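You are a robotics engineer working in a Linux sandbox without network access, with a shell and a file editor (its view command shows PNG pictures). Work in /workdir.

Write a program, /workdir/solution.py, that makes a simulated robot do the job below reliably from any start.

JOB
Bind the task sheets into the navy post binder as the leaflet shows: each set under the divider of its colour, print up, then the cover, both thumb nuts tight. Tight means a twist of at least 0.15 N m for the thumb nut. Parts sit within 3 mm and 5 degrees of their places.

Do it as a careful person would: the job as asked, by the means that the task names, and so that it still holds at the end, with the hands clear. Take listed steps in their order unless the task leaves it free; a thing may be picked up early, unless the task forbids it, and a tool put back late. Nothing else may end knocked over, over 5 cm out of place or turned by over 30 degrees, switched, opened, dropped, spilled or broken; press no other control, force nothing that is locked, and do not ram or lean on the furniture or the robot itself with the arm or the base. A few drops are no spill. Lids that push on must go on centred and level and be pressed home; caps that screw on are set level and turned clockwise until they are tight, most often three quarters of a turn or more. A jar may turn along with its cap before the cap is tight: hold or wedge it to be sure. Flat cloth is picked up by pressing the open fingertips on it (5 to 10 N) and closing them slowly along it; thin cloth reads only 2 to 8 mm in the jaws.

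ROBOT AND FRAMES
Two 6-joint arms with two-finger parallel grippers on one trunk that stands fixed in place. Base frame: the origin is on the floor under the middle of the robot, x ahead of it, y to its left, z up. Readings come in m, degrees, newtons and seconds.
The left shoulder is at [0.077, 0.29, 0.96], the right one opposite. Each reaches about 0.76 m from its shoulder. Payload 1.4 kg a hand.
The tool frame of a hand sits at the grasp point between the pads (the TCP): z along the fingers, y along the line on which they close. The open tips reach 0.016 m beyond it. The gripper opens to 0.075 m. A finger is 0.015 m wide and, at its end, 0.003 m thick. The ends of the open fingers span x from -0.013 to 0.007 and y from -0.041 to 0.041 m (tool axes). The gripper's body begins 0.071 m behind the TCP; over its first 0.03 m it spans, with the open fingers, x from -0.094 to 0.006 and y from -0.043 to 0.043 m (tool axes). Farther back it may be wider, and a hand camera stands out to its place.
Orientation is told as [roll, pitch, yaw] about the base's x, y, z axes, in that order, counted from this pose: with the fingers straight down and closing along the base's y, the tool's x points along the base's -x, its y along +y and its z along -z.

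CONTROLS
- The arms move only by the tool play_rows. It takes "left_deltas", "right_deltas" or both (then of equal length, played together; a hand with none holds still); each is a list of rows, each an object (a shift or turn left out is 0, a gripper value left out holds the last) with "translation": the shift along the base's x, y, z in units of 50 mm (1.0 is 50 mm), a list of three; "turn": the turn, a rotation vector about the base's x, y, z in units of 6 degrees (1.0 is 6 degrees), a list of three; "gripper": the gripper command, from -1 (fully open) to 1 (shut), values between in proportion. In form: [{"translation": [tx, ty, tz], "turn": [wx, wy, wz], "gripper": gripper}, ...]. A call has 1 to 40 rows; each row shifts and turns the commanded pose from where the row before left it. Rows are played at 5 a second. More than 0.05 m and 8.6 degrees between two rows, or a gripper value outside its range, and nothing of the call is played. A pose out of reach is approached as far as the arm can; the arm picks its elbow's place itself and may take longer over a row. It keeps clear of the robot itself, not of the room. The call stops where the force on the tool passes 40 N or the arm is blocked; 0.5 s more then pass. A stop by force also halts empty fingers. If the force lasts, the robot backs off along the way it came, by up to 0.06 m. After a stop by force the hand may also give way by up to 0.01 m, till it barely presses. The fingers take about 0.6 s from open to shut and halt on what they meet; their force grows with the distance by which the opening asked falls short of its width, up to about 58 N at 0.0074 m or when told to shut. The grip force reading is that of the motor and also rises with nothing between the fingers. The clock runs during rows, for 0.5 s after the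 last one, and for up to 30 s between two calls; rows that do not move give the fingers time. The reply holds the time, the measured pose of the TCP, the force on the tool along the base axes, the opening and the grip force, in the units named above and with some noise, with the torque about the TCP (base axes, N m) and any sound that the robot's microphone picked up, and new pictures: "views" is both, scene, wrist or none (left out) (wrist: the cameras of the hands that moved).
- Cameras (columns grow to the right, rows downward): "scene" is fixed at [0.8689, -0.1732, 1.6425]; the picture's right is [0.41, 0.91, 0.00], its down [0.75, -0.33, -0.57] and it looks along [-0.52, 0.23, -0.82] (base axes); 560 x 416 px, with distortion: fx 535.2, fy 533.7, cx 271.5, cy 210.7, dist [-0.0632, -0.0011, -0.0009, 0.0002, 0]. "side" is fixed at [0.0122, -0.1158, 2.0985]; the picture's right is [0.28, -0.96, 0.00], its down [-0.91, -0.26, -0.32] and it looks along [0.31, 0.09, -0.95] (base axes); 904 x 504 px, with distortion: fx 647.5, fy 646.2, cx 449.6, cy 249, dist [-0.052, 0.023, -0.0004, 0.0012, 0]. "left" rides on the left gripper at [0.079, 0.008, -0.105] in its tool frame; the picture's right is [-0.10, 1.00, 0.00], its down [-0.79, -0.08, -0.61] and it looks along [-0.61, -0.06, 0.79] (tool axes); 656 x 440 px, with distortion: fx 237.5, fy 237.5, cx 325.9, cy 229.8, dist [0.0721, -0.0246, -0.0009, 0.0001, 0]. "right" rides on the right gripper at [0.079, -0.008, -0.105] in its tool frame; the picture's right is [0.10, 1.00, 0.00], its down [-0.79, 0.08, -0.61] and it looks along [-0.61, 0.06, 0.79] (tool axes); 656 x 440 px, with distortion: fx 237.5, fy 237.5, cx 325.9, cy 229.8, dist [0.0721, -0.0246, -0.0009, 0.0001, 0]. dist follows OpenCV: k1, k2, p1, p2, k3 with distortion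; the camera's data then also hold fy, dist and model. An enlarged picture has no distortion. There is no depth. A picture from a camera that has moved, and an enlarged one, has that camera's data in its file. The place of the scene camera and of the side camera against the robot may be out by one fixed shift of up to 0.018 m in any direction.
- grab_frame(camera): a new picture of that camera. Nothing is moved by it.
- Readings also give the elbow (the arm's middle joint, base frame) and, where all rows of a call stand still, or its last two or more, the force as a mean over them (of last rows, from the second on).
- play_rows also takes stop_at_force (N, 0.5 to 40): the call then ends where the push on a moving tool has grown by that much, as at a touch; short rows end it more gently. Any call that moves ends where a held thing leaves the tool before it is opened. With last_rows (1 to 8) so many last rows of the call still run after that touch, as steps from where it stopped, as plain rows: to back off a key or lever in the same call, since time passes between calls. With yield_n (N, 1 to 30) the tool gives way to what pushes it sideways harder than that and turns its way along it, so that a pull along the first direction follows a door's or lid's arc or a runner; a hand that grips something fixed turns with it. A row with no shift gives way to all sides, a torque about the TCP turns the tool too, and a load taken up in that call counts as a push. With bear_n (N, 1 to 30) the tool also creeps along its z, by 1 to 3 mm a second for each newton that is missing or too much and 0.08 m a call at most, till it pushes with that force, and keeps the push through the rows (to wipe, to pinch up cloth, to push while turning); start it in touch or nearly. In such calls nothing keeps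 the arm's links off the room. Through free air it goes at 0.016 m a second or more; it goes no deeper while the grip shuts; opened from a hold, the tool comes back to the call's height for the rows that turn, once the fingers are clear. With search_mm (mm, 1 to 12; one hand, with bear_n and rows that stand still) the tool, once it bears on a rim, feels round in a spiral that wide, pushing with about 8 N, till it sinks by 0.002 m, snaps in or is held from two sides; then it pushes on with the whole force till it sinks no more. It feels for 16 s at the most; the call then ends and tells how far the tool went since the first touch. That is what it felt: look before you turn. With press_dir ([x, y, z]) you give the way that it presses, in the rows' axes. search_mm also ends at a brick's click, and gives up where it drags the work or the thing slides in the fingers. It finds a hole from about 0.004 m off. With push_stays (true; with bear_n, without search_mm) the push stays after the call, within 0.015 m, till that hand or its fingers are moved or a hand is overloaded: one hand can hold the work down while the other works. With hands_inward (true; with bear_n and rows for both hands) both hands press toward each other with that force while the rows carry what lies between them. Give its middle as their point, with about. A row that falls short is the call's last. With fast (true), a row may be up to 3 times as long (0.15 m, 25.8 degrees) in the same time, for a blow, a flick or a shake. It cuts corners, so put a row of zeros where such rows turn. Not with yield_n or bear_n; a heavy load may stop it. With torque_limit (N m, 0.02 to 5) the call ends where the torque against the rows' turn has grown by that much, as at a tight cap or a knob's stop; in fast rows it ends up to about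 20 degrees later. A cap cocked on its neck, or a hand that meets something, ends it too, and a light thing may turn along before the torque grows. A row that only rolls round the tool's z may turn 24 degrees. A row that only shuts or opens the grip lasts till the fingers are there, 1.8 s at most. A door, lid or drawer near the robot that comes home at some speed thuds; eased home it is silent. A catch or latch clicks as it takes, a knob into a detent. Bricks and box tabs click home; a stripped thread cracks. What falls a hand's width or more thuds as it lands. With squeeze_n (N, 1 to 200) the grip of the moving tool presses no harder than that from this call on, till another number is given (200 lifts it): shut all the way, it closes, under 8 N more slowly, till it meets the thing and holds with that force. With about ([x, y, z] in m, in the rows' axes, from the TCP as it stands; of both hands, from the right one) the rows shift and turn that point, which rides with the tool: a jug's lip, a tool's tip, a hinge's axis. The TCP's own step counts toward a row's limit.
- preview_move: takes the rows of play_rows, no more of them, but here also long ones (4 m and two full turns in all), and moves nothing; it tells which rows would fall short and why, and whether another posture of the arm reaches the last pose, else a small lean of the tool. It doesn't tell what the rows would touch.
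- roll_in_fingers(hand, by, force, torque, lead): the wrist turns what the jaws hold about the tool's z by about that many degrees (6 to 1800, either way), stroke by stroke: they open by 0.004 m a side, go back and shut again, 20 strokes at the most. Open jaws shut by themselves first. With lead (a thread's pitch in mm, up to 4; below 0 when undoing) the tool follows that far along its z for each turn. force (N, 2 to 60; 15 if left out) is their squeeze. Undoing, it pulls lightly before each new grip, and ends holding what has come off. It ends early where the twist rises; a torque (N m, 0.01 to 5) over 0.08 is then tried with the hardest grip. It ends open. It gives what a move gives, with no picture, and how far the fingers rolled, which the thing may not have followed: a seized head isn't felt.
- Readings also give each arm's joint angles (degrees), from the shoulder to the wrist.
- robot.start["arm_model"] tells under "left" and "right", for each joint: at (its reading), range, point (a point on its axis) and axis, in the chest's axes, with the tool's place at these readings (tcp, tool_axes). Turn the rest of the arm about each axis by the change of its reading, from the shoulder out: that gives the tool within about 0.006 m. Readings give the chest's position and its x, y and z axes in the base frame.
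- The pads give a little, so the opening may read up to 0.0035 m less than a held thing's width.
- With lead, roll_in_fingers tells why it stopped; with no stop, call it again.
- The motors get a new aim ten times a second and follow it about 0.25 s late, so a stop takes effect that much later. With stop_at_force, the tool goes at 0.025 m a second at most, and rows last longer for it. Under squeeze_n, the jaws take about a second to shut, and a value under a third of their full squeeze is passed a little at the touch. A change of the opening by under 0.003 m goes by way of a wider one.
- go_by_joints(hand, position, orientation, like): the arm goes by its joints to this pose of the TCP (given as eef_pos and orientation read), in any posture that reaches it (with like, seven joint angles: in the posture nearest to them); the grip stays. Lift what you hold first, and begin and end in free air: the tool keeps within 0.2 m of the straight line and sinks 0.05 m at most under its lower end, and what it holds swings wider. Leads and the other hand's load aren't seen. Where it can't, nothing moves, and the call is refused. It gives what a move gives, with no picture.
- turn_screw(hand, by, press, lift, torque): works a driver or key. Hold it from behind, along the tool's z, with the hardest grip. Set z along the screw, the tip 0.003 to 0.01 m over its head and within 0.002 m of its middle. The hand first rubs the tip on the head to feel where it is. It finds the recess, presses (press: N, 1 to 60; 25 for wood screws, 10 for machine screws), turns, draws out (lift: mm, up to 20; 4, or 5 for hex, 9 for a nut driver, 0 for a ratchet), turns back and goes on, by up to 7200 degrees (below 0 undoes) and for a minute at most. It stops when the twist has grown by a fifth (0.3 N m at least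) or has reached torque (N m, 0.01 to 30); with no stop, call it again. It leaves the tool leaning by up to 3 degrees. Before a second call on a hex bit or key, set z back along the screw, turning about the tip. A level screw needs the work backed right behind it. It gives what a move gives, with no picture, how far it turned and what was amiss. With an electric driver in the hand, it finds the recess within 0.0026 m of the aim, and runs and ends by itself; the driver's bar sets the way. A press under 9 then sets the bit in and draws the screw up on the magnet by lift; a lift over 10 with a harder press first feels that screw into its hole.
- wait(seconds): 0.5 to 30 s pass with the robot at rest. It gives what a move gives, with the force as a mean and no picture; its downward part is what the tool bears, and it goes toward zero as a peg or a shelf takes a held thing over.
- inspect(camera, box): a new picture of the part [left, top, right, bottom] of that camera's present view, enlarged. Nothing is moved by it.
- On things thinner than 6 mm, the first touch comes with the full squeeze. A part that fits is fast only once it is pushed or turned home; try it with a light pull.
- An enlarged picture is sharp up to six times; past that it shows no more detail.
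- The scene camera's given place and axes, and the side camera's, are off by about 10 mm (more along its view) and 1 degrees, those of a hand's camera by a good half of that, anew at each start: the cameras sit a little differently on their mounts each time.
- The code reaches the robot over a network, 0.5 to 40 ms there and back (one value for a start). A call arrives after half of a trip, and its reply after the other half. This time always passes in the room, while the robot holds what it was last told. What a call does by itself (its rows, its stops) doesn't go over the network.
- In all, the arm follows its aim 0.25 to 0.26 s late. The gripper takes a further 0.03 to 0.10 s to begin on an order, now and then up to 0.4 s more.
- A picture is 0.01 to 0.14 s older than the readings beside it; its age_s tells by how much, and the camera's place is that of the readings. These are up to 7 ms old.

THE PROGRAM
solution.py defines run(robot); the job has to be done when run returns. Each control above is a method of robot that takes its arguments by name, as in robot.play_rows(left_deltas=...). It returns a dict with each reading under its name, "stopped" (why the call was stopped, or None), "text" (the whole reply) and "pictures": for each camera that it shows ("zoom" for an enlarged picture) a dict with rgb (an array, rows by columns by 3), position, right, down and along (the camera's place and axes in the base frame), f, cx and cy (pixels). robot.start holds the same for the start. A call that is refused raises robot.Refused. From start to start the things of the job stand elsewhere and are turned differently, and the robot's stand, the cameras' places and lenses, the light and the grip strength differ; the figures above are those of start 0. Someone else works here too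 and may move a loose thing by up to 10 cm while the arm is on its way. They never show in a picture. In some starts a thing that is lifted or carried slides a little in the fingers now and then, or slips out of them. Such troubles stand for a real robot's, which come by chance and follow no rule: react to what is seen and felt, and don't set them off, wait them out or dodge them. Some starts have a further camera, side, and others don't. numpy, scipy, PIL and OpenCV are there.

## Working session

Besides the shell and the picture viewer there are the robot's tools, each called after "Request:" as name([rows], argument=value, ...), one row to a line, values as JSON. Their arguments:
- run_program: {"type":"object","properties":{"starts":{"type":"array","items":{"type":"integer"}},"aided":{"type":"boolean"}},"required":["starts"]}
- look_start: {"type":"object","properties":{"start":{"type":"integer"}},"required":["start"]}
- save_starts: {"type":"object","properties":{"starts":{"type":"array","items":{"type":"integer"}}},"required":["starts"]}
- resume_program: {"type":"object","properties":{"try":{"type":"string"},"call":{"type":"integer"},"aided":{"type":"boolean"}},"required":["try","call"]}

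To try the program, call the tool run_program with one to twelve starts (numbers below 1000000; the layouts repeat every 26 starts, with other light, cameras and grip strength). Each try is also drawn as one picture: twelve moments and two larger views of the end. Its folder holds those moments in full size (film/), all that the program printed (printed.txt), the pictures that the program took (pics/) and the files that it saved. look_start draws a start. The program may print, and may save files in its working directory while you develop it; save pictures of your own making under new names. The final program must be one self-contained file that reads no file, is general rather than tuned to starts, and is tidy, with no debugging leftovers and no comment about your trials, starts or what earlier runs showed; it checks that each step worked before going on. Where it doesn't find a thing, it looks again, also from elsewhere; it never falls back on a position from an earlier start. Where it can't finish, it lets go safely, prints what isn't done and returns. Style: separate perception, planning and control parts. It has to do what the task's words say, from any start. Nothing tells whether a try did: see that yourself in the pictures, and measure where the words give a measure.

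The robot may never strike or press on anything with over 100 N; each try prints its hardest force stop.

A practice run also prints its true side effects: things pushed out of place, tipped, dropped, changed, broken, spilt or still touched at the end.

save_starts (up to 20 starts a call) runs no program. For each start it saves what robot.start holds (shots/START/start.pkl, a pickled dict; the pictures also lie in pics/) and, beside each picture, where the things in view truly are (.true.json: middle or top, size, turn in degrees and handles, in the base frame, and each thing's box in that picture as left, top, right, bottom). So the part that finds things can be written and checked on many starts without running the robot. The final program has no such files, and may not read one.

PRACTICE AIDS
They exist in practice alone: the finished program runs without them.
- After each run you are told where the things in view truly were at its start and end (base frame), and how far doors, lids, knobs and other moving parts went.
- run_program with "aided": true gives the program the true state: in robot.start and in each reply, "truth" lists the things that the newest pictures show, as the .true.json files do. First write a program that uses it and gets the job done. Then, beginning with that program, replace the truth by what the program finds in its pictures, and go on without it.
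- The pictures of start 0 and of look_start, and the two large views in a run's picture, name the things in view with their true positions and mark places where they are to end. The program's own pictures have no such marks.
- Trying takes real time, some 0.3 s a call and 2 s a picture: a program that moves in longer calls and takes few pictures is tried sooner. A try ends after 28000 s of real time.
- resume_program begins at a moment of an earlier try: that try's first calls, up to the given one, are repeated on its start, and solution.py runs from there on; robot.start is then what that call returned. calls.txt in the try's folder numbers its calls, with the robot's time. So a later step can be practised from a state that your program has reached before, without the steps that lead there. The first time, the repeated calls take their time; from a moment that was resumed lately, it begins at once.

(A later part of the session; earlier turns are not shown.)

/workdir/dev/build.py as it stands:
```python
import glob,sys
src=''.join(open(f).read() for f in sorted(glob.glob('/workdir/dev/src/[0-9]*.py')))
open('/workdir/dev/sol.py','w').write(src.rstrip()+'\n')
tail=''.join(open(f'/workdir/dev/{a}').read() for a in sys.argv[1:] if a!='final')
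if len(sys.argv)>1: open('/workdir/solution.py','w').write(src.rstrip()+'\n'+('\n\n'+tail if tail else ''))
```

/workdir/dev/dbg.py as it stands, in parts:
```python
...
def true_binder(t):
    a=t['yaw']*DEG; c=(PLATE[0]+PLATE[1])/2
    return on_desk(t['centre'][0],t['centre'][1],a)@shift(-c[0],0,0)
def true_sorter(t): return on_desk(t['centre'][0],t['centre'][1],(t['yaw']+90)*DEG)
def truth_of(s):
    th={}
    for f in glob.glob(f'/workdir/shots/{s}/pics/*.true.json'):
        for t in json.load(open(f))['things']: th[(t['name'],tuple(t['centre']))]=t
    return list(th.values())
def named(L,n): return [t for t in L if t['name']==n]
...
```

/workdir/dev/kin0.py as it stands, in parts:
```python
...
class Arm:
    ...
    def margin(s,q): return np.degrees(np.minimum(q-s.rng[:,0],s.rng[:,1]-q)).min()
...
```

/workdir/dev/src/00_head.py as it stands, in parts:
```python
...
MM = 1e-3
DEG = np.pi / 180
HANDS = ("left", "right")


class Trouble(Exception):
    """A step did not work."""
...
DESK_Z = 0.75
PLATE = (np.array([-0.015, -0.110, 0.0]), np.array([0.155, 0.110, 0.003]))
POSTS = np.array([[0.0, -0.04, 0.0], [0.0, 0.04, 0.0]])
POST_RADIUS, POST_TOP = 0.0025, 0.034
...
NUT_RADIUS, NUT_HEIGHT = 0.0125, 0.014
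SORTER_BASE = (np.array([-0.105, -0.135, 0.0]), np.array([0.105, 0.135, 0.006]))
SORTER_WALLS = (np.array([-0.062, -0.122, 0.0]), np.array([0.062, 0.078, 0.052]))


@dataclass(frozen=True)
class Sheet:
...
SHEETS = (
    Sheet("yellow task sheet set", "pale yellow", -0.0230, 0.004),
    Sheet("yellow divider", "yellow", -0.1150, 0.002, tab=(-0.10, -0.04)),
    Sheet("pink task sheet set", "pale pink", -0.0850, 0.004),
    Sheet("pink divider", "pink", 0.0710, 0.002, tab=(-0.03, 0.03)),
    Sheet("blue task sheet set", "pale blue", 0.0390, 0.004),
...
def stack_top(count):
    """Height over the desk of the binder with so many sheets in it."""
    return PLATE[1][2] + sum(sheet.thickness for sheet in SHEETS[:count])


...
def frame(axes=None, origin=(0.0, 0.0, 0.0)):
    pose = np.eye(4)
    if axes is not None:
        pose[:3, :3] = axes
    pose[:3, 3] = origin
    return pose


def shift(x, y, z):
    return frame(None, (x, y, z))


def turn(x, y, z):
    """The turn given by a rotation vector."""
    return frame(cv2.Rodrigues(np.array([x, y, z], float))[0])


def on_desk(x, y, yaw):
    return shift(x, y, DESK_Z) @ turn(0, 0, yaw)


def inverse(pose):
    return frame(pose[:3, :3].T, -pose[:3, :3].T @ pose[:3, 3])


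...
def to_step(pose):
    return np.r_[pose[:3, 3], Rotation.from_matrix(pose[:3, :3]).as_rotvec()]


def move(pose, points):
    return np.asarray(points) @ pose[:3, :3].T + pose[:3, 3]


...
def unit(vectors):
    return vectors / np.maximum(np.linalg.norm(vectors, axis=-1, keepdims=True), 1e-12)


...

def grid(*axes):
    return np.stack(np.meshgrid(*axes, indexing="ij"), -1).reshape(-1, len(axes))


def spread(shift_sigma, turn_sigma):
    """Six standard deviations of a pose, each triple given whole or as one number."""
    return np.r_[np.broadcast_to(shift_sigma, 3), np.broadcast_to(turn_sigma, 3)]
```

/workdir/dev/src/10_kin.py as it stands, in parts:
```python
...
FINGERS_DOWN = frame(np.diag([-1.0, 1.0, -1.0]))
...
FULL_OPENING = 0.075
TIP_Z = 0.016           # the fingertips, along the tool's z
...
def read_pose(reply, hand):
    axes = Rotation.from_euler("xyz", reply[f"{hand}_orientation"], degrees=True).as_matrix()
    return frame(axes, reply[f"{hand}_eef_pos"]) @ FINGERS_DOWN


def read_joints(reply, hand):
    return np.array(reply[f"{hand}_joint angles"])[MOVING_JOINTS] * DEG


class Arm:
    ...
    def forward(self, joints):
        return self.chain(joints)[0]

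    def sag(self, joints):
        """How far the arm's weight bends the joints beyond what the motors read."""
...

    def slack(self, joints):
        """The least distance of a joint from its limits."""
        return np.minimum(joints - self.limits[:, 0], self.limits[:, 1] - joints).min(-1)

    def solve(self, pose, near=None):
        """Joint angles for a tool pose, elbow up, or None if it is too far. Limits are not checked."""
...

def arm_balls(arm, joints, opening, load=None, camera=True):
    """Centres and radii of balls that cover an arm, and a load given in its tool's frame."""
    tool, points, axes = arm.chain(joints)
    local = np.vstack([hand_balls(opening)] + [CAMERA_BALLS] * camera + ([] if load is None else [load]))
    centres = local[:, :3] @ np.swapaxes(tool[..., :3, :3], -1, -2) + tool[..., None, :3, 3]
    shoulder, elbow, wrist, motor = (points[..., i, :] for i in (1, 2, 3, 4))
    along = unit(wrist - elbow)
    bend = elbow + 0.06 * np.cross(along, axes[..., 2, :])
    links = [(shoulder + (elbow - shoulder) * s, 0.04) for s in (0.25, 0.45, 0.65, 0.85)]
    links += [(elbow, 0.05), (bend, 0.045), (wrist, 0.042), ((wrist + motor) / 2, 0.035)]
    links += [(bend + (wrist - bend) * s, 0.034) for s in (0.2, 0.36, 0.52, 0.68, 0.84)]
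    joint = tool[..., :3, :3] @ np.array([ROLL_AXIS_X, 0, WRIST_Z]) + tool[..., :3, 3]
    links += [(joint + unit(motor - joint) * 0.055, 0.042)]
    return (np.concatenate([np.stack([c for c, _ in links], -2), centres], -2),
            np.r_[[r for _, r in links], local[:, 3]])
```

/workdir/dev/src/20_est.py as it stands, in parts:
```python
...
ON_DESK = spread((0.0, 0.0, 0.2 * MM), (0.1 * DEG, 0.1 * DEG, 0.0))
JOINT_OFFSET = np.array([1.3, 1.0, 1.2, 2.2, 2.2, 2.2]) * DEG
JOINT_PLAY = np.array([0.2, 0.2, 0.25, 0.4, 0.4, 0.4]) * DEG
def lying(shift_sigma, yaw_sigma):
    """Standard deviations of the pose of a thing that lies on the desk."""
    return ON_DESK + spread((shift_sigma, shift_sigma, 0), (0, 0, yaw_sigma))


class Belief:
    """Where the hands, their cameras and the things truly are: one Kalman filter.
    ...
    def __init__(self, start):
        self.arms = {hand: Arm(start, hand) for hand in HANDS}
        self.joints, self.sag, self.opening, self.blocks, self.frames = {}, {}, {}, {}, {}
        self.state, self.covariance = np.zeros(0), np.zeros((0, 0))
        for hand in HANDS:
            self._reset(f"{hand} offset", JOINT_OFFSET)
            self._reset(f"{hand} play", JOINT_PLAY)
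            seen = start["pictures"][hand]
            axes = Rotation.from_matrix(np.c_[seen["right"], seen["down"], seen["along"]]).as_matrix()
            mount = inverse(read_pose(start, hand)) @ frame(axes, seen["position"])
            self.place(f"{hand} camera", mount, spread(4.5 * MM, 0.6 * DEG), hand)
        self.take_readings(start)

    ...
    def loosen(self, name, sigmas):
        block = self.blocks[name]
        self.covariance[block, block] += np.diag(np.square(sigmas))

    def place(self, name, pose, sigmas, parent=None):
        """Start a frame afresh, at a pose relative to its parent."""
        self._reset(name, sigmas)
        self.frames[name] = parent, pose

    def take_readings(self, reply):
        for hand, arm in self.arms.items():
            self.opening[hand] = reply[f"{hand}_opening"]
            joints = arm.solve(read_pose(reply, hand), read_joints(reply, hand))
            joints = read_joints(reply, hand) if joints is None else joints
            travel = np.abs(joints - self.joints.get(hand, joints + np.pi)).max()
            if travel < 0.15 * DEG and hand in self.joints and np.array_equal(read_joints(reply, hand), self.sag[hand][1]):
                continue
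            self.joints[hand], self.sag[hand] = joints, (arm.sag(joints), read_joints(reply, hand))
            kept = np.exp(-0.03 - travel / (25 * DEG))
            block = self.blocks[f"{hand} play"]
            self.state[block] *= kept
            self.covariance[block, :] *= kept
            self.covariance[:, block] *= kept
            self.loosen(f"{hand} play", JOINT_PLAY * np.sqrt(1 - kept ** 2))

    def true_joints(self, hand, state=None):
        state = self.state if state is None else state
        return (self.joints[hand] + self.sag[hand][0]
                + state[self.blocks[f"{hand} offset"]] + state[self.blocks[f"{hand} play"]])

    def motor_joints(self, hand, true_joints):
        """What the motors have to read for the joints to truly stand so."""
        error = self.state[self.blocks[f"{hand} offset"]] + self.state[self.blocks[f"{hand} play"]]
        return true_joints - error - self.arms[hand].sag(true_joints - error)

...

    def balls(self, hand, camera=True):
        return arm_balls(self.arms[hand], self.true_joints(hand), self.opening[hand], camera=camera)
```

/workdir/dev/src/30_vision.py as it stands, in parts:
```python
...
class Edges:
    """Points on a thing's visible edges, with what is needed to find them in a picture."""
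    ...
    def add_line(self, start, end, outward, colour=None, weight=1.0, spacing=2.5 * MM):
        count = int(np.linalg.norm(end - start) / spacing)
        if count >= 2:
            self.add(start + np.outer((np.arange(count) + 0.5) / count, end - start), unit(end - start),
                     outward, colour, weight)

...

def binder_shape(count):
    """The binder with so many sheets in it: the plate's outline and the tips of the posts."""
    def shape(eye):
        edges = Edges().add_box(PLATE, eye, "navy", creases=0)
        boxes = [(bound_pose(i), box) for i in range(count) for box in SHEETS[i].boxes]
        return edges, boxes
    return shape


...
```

View /workdir/out/a.jpg

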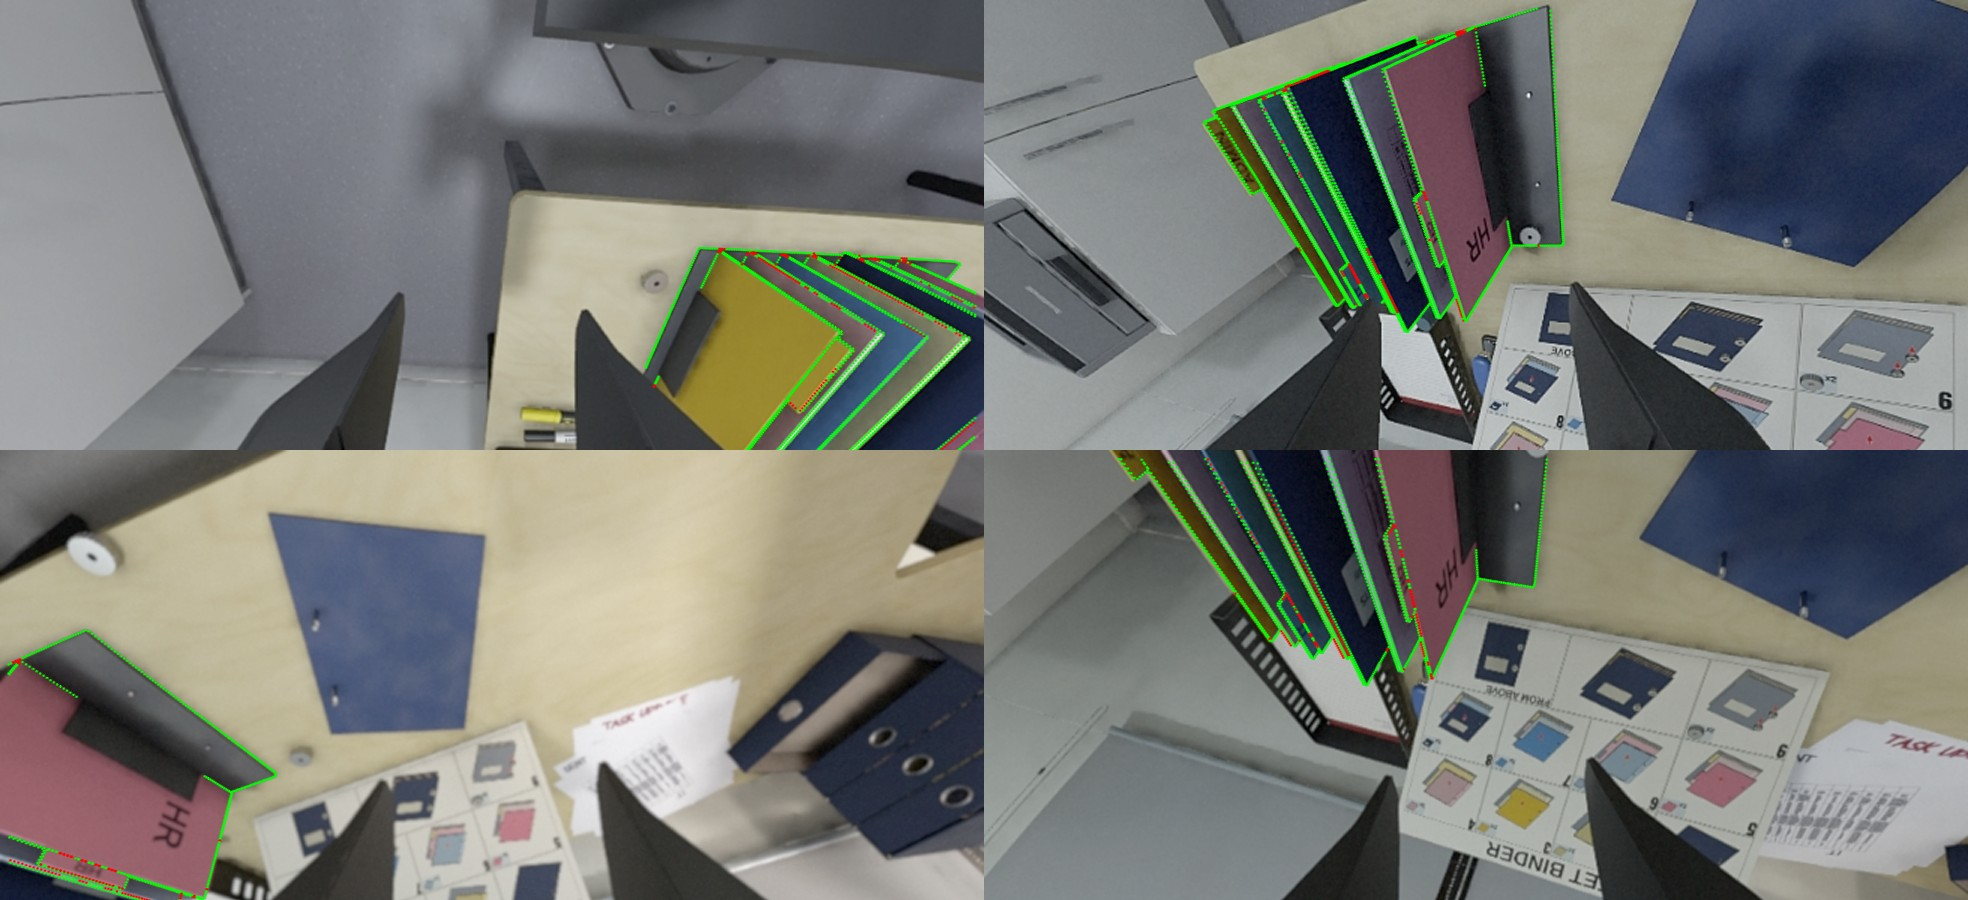

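```bash
cd /workdir/dev/src; python3 - <<'E'
import re
s=open('20_est.py').read()
s=s.replace("spread(4.5 * MM, 0.6 * DEG), hand)","MOUNT_ERROR, hand)")
s=s.replace("JOINT_OFFSET =","MOUNT_ERROR = spread((3.7 * MM, 3.7 * MM, 7 * MM), 0.4 * DEG)\nJOINT_OFFSET =",1)
s=s.replace('''        self.joints, self.sag, self.opening, self.blocks, self.frames = {}, {}, {}, {}, {}
''','''        self.joints, self.sag, self.opening, self.blocks, self.frames = {}, {}, {}, {}, {}
''')
a=s.index("    def take_readings"); b=s.index("    def true_joints")
s=s[:a]+'''    def hang(self, name, parent, sigmas):
        """Make a frame ride on another parent from now on, where it stands."""
        self.place(name, self.pose(name, parent), sigmas, parent)

    def take_readings(self, reply):
        for hand, arm in self.arms.items():
            self.opening[hand] = reply[f"{hand}_opening"]
            joints = arm.solve(read_pose(reply, hand), read_joints(reply, hand))
            joints = read_joints(reply, hand) if joints is None else joints
            travel = np.abs(joints - self.joints.get(hand, joints + np.pi)).max()
            if travel < 0.08 * DEG:
                continue
            self.joints[hand], self.sag[hand] = joints, arm.sag(joints)
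            kept = np.exp(-0.02 - travel / (25 * DEG))
            block = self.blocks[f"{hand} play"]
            self.state[block] *= kept
            self.covariance[block, :] *= kept
            self.covariance[:, block] *= kept
            self.loosen(f"{hand} play", JOINT_PLAY * np.sqrt(1 - kept ** 2))

'''+s[b:]
s=s.replace("self.sag[hand][0]\n                + state","self.sag[hand]\n                + state")
a=s.index("    def balls(self")
s=s[:a]+'''
class Scene:
    """The belief, the state of the job and the solids that follow from both."""

    def __init__(self, start):
        self.belief = Belief(start)
        self.filed = list(SHEETS)            # sheets in the sorter
        self.bound = 0                       # sheets in the binder
        self.nuts = []                       # names of the nuts found
        self.held = dict.fromkeys(HANDS)     # name of what each hand carries
        self.front, self.back = 0.2, 0.5     # x of the desk's near edge and of the things at its rear

    def pose(self, name, within=None):
        return self.belief.pose(name, within)

    def knows(self, name):
        return name in self.belief.frames

    def boxes(self, name):
        """The boxes that make up a thing, in its own frame."""
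        if name == "sorter":
            return [SORTER_BASE, SORTER_WALLS]
        if name == "binder":
            post = (np.array([-POST_RADIUS, -POST_RADIUS, 0]), np.array([POST_RADIUS, POST_RADIUS, POST_TOP]))
            return [(PLATE[0], np.r_[PLATE[1][:2], stack_top(self.bound)])] + [post + at for at in POSTS]
        if name in self.nuts:
            return [NUT_BOX]
        return next(sheet for sheet in SHEETS if sheet.name == name).boxes

    def solids(self, without=()):
        """Poses and boxes of the furniture and of the things that no hand carries."""
        room = {"desk": (np.array([0.1, -1, 0]), np.array([1.5, 1.5, DESK_Z])), "beam": BEAM,
                "rear": (np.array([self.back, -1, 0]), np.array([1.5, 1.5, REAR_TOP]))}
        if not self.knows("sorter"):
            room["unseen"] = (np.array([0.25, -0.4, 0]), np.array([1.5, 0.3, 0.93]))
        names = ["sorter", "binder"] + [sheet.name for sheet in self.filed] + self.nuts
        names = [name for name in names if self.knows(name) and name not in (*without, *self.held.values())]
        return ([(np.eye(4), box) for name, box in room.items() if name not in without]
                + [(self.pose(name), box) for name in names for box in self.boxes(name)])

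    def load(self, hand):
        """Balls that cover what a hand carries, in its tool's frame."""
        name = self.held[hand]
        if name is None:
            return None
        if name in self.nuts:
            return np.array([np.r_[self.pose(name, hand)[:3, 3], NUT_RADIUS]])
        return sheet_balls(self.boxes(name)[0], self.pose(name, hand))

    def balls(self, hand, camera=True, load=True):
        belief = self.belief
        return arm_balls(belief.arms[hand], belief.true_joints(hand), belief.opening[hand],
                         self.load(hand) if load else None, camera)


'''
open('20_est.py','w').write(s)
s=open('10_kin.py').read()
s=s.replace("def arm_balls(",'''def sheet_balls(box, pose):
    points = grid(np.linspace(box[0][0], box[1][0], 8), np.linspace(box[0][1], box[1][1], 10), [0.0])
    return np.c_[move(pose, points), np.full(len(points), 3 * MM)]


def arm_balls(''')
open('10_kin.py','w').write(s)
s=open('00_head.py').read()
s=s.replace("SORTER_BASE =","NUT_BOX = (-np.array([NUT_RADIUS, NUT_RADIUS, NUT_HEIGHT / 2]), np.array([NUT_RADIUS, NUT_RADIUS, NUT_HEIGHT / 2]))\nSORTER_BASE =",1)
s=s.replace("0.078, 0.052]))\n","0.078, 0.052]))\nBEAM = (np.array([-0.2, -0.43, 0.0]), np.array([0.16, 0.43, 0.89]))   # carries the arms\nREAR_TOP = 1.02     # the leaflet\n",1)
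s=s.replace("def grid(",'''def box_distance(points, pose, box):
    """Distance of points from a box, below zero inside it."""
    local = move(inverse(pose), points)
    beyond = np.maximum(box[0] - local, local - box[1])
    return np.linalg.norm(np.maximum(beyond, 0), axis=-1) + np.minimum(beyond.max(-1), 0)


def between(start, end, share):
    """A pose on the straight way from one to another."""
    twist = Rotation.from_matrix(end[:3, :3] @ start[:3, :3].T).as_rotvec()
    return frame(turn(*share * twist)[:3, :3] @ start[:3, :3], start[:3, 3] + share * (end[:3, 3] - start[:3, 3]))


def grid(''')
s=s.replace('HANDS = ("left", "right")\n','HANDS = ("left", "right")\nOTHER = {"left": "right", "right": "left"}\n')
open('00_head.py','w').write(s)
s=open('30_vision.py').read()
s=s.replace("def binder_shape(",'''# Corners of a finger's outline, in the tool's frame with the gripper shut.
FINGER = np.array([[4.6, 0, 16], [-8.5, 0, 16], [6.2, 1.9, 14.5], [6.9, 6.3, -13.3], [7.4, 23.7, -56.2],
                   [-45.1, 1.1, -31]]) * MM


def finger_shape(opening):
    def shape(_):
        edges = Edges()
        for side in (-1, 1):
            points = (FINGER + [0, opening / 2, 0]) * [1, side, 1]
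            for a, b, outward, spacing in ((2, 3, (0, side, 0), 2), (3, 4, (0, side, 0), 2), (0, 2, (1, 0, 1), 0.8),
                                           (0, 1, (0, 0, 1), 1.5), (1, 5, (-1, 0, 0), 3)):
                edges.add_line(points[a], points[b], np.array(outward, float), spacing=spacing * MM)
        return edges, []
    return shape


def binder_shape(''')
open('30_vision.py','w').write(s)
E
cat > 50_plan.py <<'E'
# =============================================================================================
# Planning
# =============================================================================================

JOINT_MARGIN = np.array([4, 4, 14, 4, 12, 4]) * DEG
TRANSIT_CLEARANCE = 20 * MM
ARM_GAP = 15 * MM       # the arms keep this much farther from each other than from things


def upright(x, y, z, yaw=0.0, tilt=0.0, lean=0.0):
    """A tool pose with the fingers down, tilted away from its camera's side, leant to the left, then turned."""
    return shift(x, y, z) @ turn(0, 0, yaw) @ turn(lean, 0, 0) @ FINGERS_DOWN @ turn(0, -tilt, 0)


class Room:
    """The free room of one arm, as the scene stands now. Joint angles are true ones."""

    def __init__(self, scene, hand, without=(), opening=None, load=None, extra=(), alone=False):
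        self.arm = scene.belief.arms[hand]
        self.here = scene.belief.true_joints(hand)
        self.error = self.here - scene.belief.joints[hand]
        self.opening = scene.belief.opening[hand] if opening is None else opening
        self.load = scene.load(hand) if load is None else load
        self.solids = scene.solids(without) + list(extra)
        self.other = None if alone else scene.balls(OTHER[hand])

    def slack(self, joints):
        return self.arm.slack(joints - self.error, JOINT_MARGIN)

    def clearance(self, joints):
        centres, radii = arm_balls(self.arm, joints, self.opening, self.load)
        gap = np.min([(box_distance(centres, pose, box) - radii).min(-1) for pose, box in self.solids], 0)
        if self.other is not None:
            gap = np.minimum(gap, ball_gap(centres, radii, *self.other) - ARM_GAP)
        if self.load is not None:
            apart = np.linalg.norm(centres[..., -len(self.load):, None, :] - centres[..., None, :6, :], axis=-1)
            gap = np.minimum(gap, (apart - radii[:6]).min((-1, -2)))
        return gap

    def reach(self, pose, near=None, clearance=None):
        """Joint angles for a tool pose, or None if it is out of reach or has less than that clearance."""
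        joints = self.arm.solve(pose, near)
        if joints is None or self.slack(joints) < 0 or (clearance is not None and self.clearance(joints) < clearance):
            return None
        return joints

    def line(self, poses, near=None, clearance=None):
        """Joint angles along straight ways through poses, or None."""
        path = [self.reach(poses[0], near)]
        for start, end in zip(poses, poses[1:]):
            step = to_step(inverse(start) @ end)
            count = int(max(np.linalg.norm(step[:3]) / 0.012, np.linalg.norm(step[3:]) / (5 * DEG))) + 1
            for i in range(1, count + 1):
                if path[-1] is not None:
                    path.append(self.reach(between(start, end, i / count), path[-1]))
        if path[-1] is None or (clearance is not None and self.clearance(np.array(path)).min() < clearance):
            return None
        return np.array(path)

    def route(self, goal):
        """A way through free air to the goal's joint angles: straight if it can be, else by random trees."""
        ends = np.array([self.here, goal])
        at_ends, slack = self.clearance(ends) - 2 * MM, min(0.0, self.slack(ends).min() - 1e-3)

        def free(a, b):
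            steps = np.linspace(a, b, int(np.abs(b - a).max() / (2 * DEG)) + 2)
            for part in (steps[::-4], steps):
                eased = (at_ends + 0.06 * np.linalg.norm(part[:, None] - ends, axis=2)).min(1)
                if (self.clearance(part) < np.minimum(TRANSIT_CLEARANCE, eased)).any():
                    return False
            return self.slack(b) >= slack

        if free(*ends):
            return ends
        rng = np.random.default_rng(0)
        trees = [[(ends[0], None)], [(ends[1], None)]]
        for attempt in range(1500):
            aim = ends[0] + rng.random() * (ends[1] - ends[0]) + rng.normal(size=6) * rng.uniform(8, 35) * DEG
            own, other = trees[attempt % 2], trees[1 - attempt % 2]
            parent = min(own, key=lambda node: np.linalg.norm(node[0] - aim))
            step = aim - parent[0]
            joints = parent[0] + step * min(1.0, 25 * DEG / np.linalg.norm(step))
            if not free(parent[0], joints):
                continue
            own.append((joints, parent))
            partner = min(other, key=lambda node: np.linalg.norm(node[0] - joints))
            if free(joints, partner[0]):
                path = branch(own[-1])[::-1] + branch(partner)
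                return shortened(path if attempt % 2 == 0 else path[::-1], free)
        raise Trouble("no free way for the arm")


def ball_gap(centres, radii, other_centres, other_radii):
    squares = (np.square(centres).sum(-1)[..., None] + np.square(other_centres).sum(-1)
               - 2 * centres @ other_centres.T)
    return (np.sqrt(np.maximum(squares, 0)) - radii[:, None] - other_radii).min((-1, -2))


def branch(node):
    return [node[0]] + (branch(node[1]) if node[1] else [])


def shortened(path, free):
    for _ in range(2):
        points = [a + (b - a) * share for a, b in zip(path, path[1:]) for share in (0, 0.5)] + [path[-1]]
        path, at = [points[0]], 0
        while at < len(points) - 1:
            at = next((i for i in range(len(points) - 1, at + 1, -1) if free(points[at], points[i])), at + 1)
            path.append(points[at])
    return np.array(path)


def viewpoints(scene, hand, point, distance=0.27, yaws=(0, -25, 25, -50, 50, -75, 75), tilts=(0, 12, 24, 36)):
    """Joint angles, the likeliest first, at which a hand's camera has a point in view above the fingers."""
    room = Room(scene, hand)
    in_tool = move(scene.pose(f"{hand} camera", hand), distance * unit(np.array([0.0, -0.32, 1.0])))
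    for yaw, tilt in sorted(itertools.product(yaws, tilts), key=lambda pair: abs(pair[0] - yaws[0]) + 2 * pair[1]):
        joints = room.reach(upright(*point, yaw * DEG, tilt * DEG) @ shift(*-in_tool), clearance=TRANSIT_CLEARANCE)
        if joints is not None:
            yield joints


E
cat > 60_ctl.py <<'E'
# =============================================================================================
# Control
# =============================================================================================

DEAD_BAND = np.array([0.06, 0.2, 0.1, 0.35, 0.3, 0.28]) * DEG   # of each joint's friction
ROW_SHIFT, ROW_TURN = 0.05, 6 * DEG                               # the units of play_rows


class Hand:
    """Moves one arm to where the belief says it truly has to be."""

    def __init__(self, robot, scene, name):
        self.robot, self.scene, self.name = robot, scene, name
        self.belief, self.arm = scene.belief, scene.belief.arms[name]
        self.command = self.belief.joints[name].copy()   # the pose last commanded, as joint angles
        self.friction = np.zeros(6)                      # where each joint stands in its dead band, -1 to 1
        self.reply = robot.start

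    @property
    def pose(self):
        return self.belief.pose(self.name)

    @property
    def opening(self):
        return self.belief.opening[self.name]

    def room(self, **options):
        return Room(self.scene, self.name, **options)

    def call(self, control, **arguments):
        self.reply = getattr(self.robot, control)(**arguments)
        self.belief.take_readings(self.reply)
        return self.reply

    def play(self, rows, **options):
        return self.call("play_rows", **{f"{self.name}_deltas": rows}, **options)

    def rebase(self):
        self.command = self.belief.joints[self.name].copy()

    def follow(self, path, speed=0.15, **options):
        """Play a way given in true joint angles. Returns why it was stopped, or None."""
        at, commands = self.belief.joints[self.name], [self.command]
        for joints in path:
            motors = self.belief.motor_joints(self.name, joints)
            step = to_step(inverse(self.arm.forward(at)) @ self.arm.forward(motors))
            count = int(max(np.linalg.norm(step[:3]) / (speed / 5), np.abs(motors - at).max() / (speed * 25 * DEG),
                            np.linalg.norm(step[3:]) / (7 * DEG))) + 1
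            for _ in range(count):
                change = (motors - at) / count
                need = np.minimum(1, np.abs(motors - at) / (0.25 * DEAD_BAND))
                change = change + (np.sign(change) - self.friction) * DEAD_BAND * need
                self.friction = np.clip(self.friction + change / DEAD_BAND, -1, 1)
                commands.append(commands[-1] + change)
            at = motors
        poses = self.arm.forward(np.array(commands))
        rows = [{"translation": ((b[:3, 3] - a[:3, 3]) / ROW_SHIFT).tolist(),
                 "turn": (Rotation.from_matrix(b[:3, :3] @ a[:3, :3].T).as_rotvec() / ROW_TURN).tolist()}
                for a, b in zip(poses, poses[1:])]
        self.command = commands[-1]
        for first in range(0, len(rows), 40):
            stopped = self.play(rows[first:first + 40], **options)["stopped"]
            if stopped:
                self.rebase()
                return stopped
        return None

    def travel(self, goal, speed=0.15, **options):
        """Go through free air to true joint angles."""
        stopped = self.follow(self.room(**options).route(goal)[1:], speed)
        miss = np.linalg.norm(self.pose[:3, 3] - self.arm.forward(goal)[:3, 3])
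        if stopped or miss > 0.02:
            self.rebase()
            raise Trouble(f"the {self.name} arm did not get through: {stopped or 'it fell short'}")

    def slide(self, *poses, speed=0.06, **options):
        """Go straight through tool poses. Returns why it was stopped, or None."""
        room = self.room(alone=True)
        room.margin = np.full(6, 0.5 * DEG)
        path = room.line([self.pose, *poses], room.here)
        if path is None:
            raise Trouble(f"a pose is out of the {self.name} arm's reach")
        return self.follow(path[1:], speed, **options)

    def settle(self, pose, point=(0.0, 0.0, TIP_Z), within=0.5 * MM, tries=4):
        """Work off the lag of the joints until a point of the tool is where the pose puts it."""
        for _ in range(tries):
            miss = np.linalg.norm(move(self.pose, point) - move(pose, point))
            if miss < within and np.linalg.norm(to_step(inverse(pose) @ self.pose)[3:]) < 0.6 * DEG:
                return
            self.slide(pose)

    def grip(self, opening, **options):
        self.play([{"gripper": float(np.clip(1 - 2 * opening / FULL_OPENING, -1, 1))}], **options)
        return self.opening


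E
python3 - <<'E'
s=open('/workdir/dev/src/50_plan.py').read()
s=s.replace("        self.other = None if alone else scene.balls(OTHER[hand])\n","        self.other = None if alone else scene.balls(OTHER[hand])\n        self.margin = JOINT_MARGIN\n").replace("self.error, JOINT_MARGIN)","self.error, self.margin)")
open('/workdir/dev/src/50_plan.py','w').write(s)
s=open('/workdir/dev/src/10_kin.py').read()
s=s.replace('''    def slack(self, joints):
        """The least distance of a joint from its limits."""
        return np.minimum(joints - self.limits[:, 0], self.limits[:, 1] - joints).min(-1)''','''    def slack(self, joints, margin):
        """The least distance of a joint from its limits, less a margin."""
        return (np.minimum(joints - self.limits[:, 0], self.limits[:, 1] - joints) - margin).min(-1)''')
open('/workdir/dev/src/10_kin.py','w').write(s)
E
cd /workdir; python3 dev/build.py; cat >> dev/dbg.py <<'E'
def start_of(s): return pickle.load(open(f'/workdir/shots/{s}/start.pkl','rb'))
def true_scene(s):
    sc=Scene(start_of(s)); tr=truth_of(s); B=sc.belief
    B.place('binder',true_binder(named(tr,'navy post binder')[0]),lying(.001,.01)); B.place('sorter',true_sorter(named(tr,'desk sorter')[0]),lying(.001,.01))
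    for sh in SHEETS: B.place(sh.name,sh.in_sorter,spread(.001,.01),'sorter')
    for i,n in enumerate(named(tr,'thumb nut')): B.place(f'nut {i}',shift(*n['centre']),spread(.001,.01)); sc.nuts.append(f'nut {i}')
    lf=named(tr,'binder leaflet'); sc.back=lf[0]['centre'][0]-0.0965 if lf else sc.pose('sorter')[0,3]+0.16; sc.front=sc.back-0.315
    return sc
E
cat > dev/t.py <<'E'
from dbg import *
sc=true_scene(0)
def grasp(sh,phi,y):  # tool in sheet frame
    return shift(sh.fore-0.004,y,0)@frame(np.array([[0,0,-1.],[-1,0,0],[0,1,0]]))@turn(0,-phi,0)
R=Room(sc,'right',alone=True,without=['sorter','binder','rear']+[s.name for s in SHEETS]+sc.nuts,opening=0.004); sh=SHEETS[0]
for phi,h in ((35,60),(35,75),(35,90),(35,105),(20,45),(20,60),(20,75),(20,90)):
    print('phi',phi,'h',h,'  y=0.2..0.5 ; cell: slack/clear')
    for x in (0.36,0.40,0.44,0.48):
        o=[]
        for y in np.arange(0.2,0.51,0.05):
            T=on_desk(x,y,(h+180)*DEG)@shift(-0.07,0,0.026)@turn(0,-8*DEG,0)@grasp(sh,phi*DEG,-0.04)
            q=R.arm.solve(T); o.append('   --  ' if q is None else '%3d/%3d'%(R.slack(q)/DEG,R.clearance(q)*1e3))
        print(x,' '.join(o))
E
python3 dev/t.py
```

```text
phi 35 h 60   y=0.2..0.5 ; cell: slack/clear
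0.36   0/-58  10/-56  20/-54  19/-52  19/-51    --      --  
0.4   1/-25  12/-22  21/-20  21/-18  20/-23    --      --  
0.44   4/  8  14/  9  22/  9  22/  9  12/-15    --      --  
0.48   8/  9  17/  9  23/  9  22/  9    --      --      --  
phi 35 h 75   y=0.2..0.5 ; cell: slack/clear
0.36  -9/-26   1/-22  11/-19  21/-18  24/-18  20/-21    --  
0.4  -5/  7   4/  9  13/  9  24/  9  24/  9    --      --  
0.44   0/  9   8/  9  17/  9  25/  9  25/  9    --      --  
0.48   4/  9  12/  9  21/  9  26/  9  21/  9    --      --  
phi 35 h 90   y=0.2..0.5 ; cell: slack/clear
0.36 -10/  2  -1/  2   8/  2  17/  2  27/  2  25/  2    --  
0.4  -4/  9   3/  9  12/  9  21/  9  27/  9  19/  2    --  
0.44   1/  9   8/  9  17/  9  26/  9  28/  9    --      --  
0.48   7/  9  14/  9  22/  9  28/  9  22/  9    --      --  
phi 35 h 105   y=0.2..0.5 ; cell: slack/clear
0.36  -3/  9   3/  9  11/  9  20/  9  29/  9  23/  9    --  
0.4   2/  9   9/  9  17/  9  26/  9  29/  9    --      --  
0.44   9/  9  15/  9  23/  9  30/  9  23/  9    --      --  
0.48  16/  9  22/  9  30/  9  27/  9    --      --      --  
phi 20 h 45   y=0.2..0.5 ; cell: slack/clear
0.36   5/-62  16/-60  16/-58  16/-57  15/-56    --      --  
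0.4   6/-29  17/-26  18/-24  17/-22   1/-35    --      --  
0.44   9/  4  19/  7  19/  8  18/  4    --      --      --  
0.48  12/ 10  20/ 10  20/ 10  19/ 10    --      --      --  
phi 20 h 60   y=0.2..0.5 ; cell: slack/clear
0.36  -5/-33   4/-30  15/-29  21/-29  21/-29    --      --  
0.4  -1/  0   7/  3  17/  6  22/  7  22/  2    --      --  
0.44   2/ 10  11/ 10  20/ 10  23/ 10  22/ 10    --      --  
0.48   6/ 10  15/ 10  24/ 10  23/ 10  13/ -5    --      --  
phi 20 h 75   y=0.2..0.5 ; cell: slack/clear
0.36  -8/-11   0/-11  10/-11  20/-11  24/-11  24/-11    --  
0.4  -3/ 10   5/ 10  14/ 10  23/ 10  25/ 10  13/-12    --  
0.44   2/ 10  10/ 10  18/ 10  26/ 10  25/ 10    --      --  
0.48   8/ 10  15/ 10  24/ 10  26/ 10  21/ 10    --      --  
phi 20 h 90   y=0.2..0.5 ; cell: slack/clear
0.36  -3/ 10   4/ 10  12/ 10  21/ 10  27/ 10  23/ 10    --  
0.4   2/ 10   9/ 10  17/ 10  26/ 10  28/ 10    --      --  
0.44   9/ 10  15/ 10  23/ 10  29/ 10  24/ 10    --      --  
0.48  15/ 10  22/ 10  30/ 10  29/ 10    --      --      --  
```

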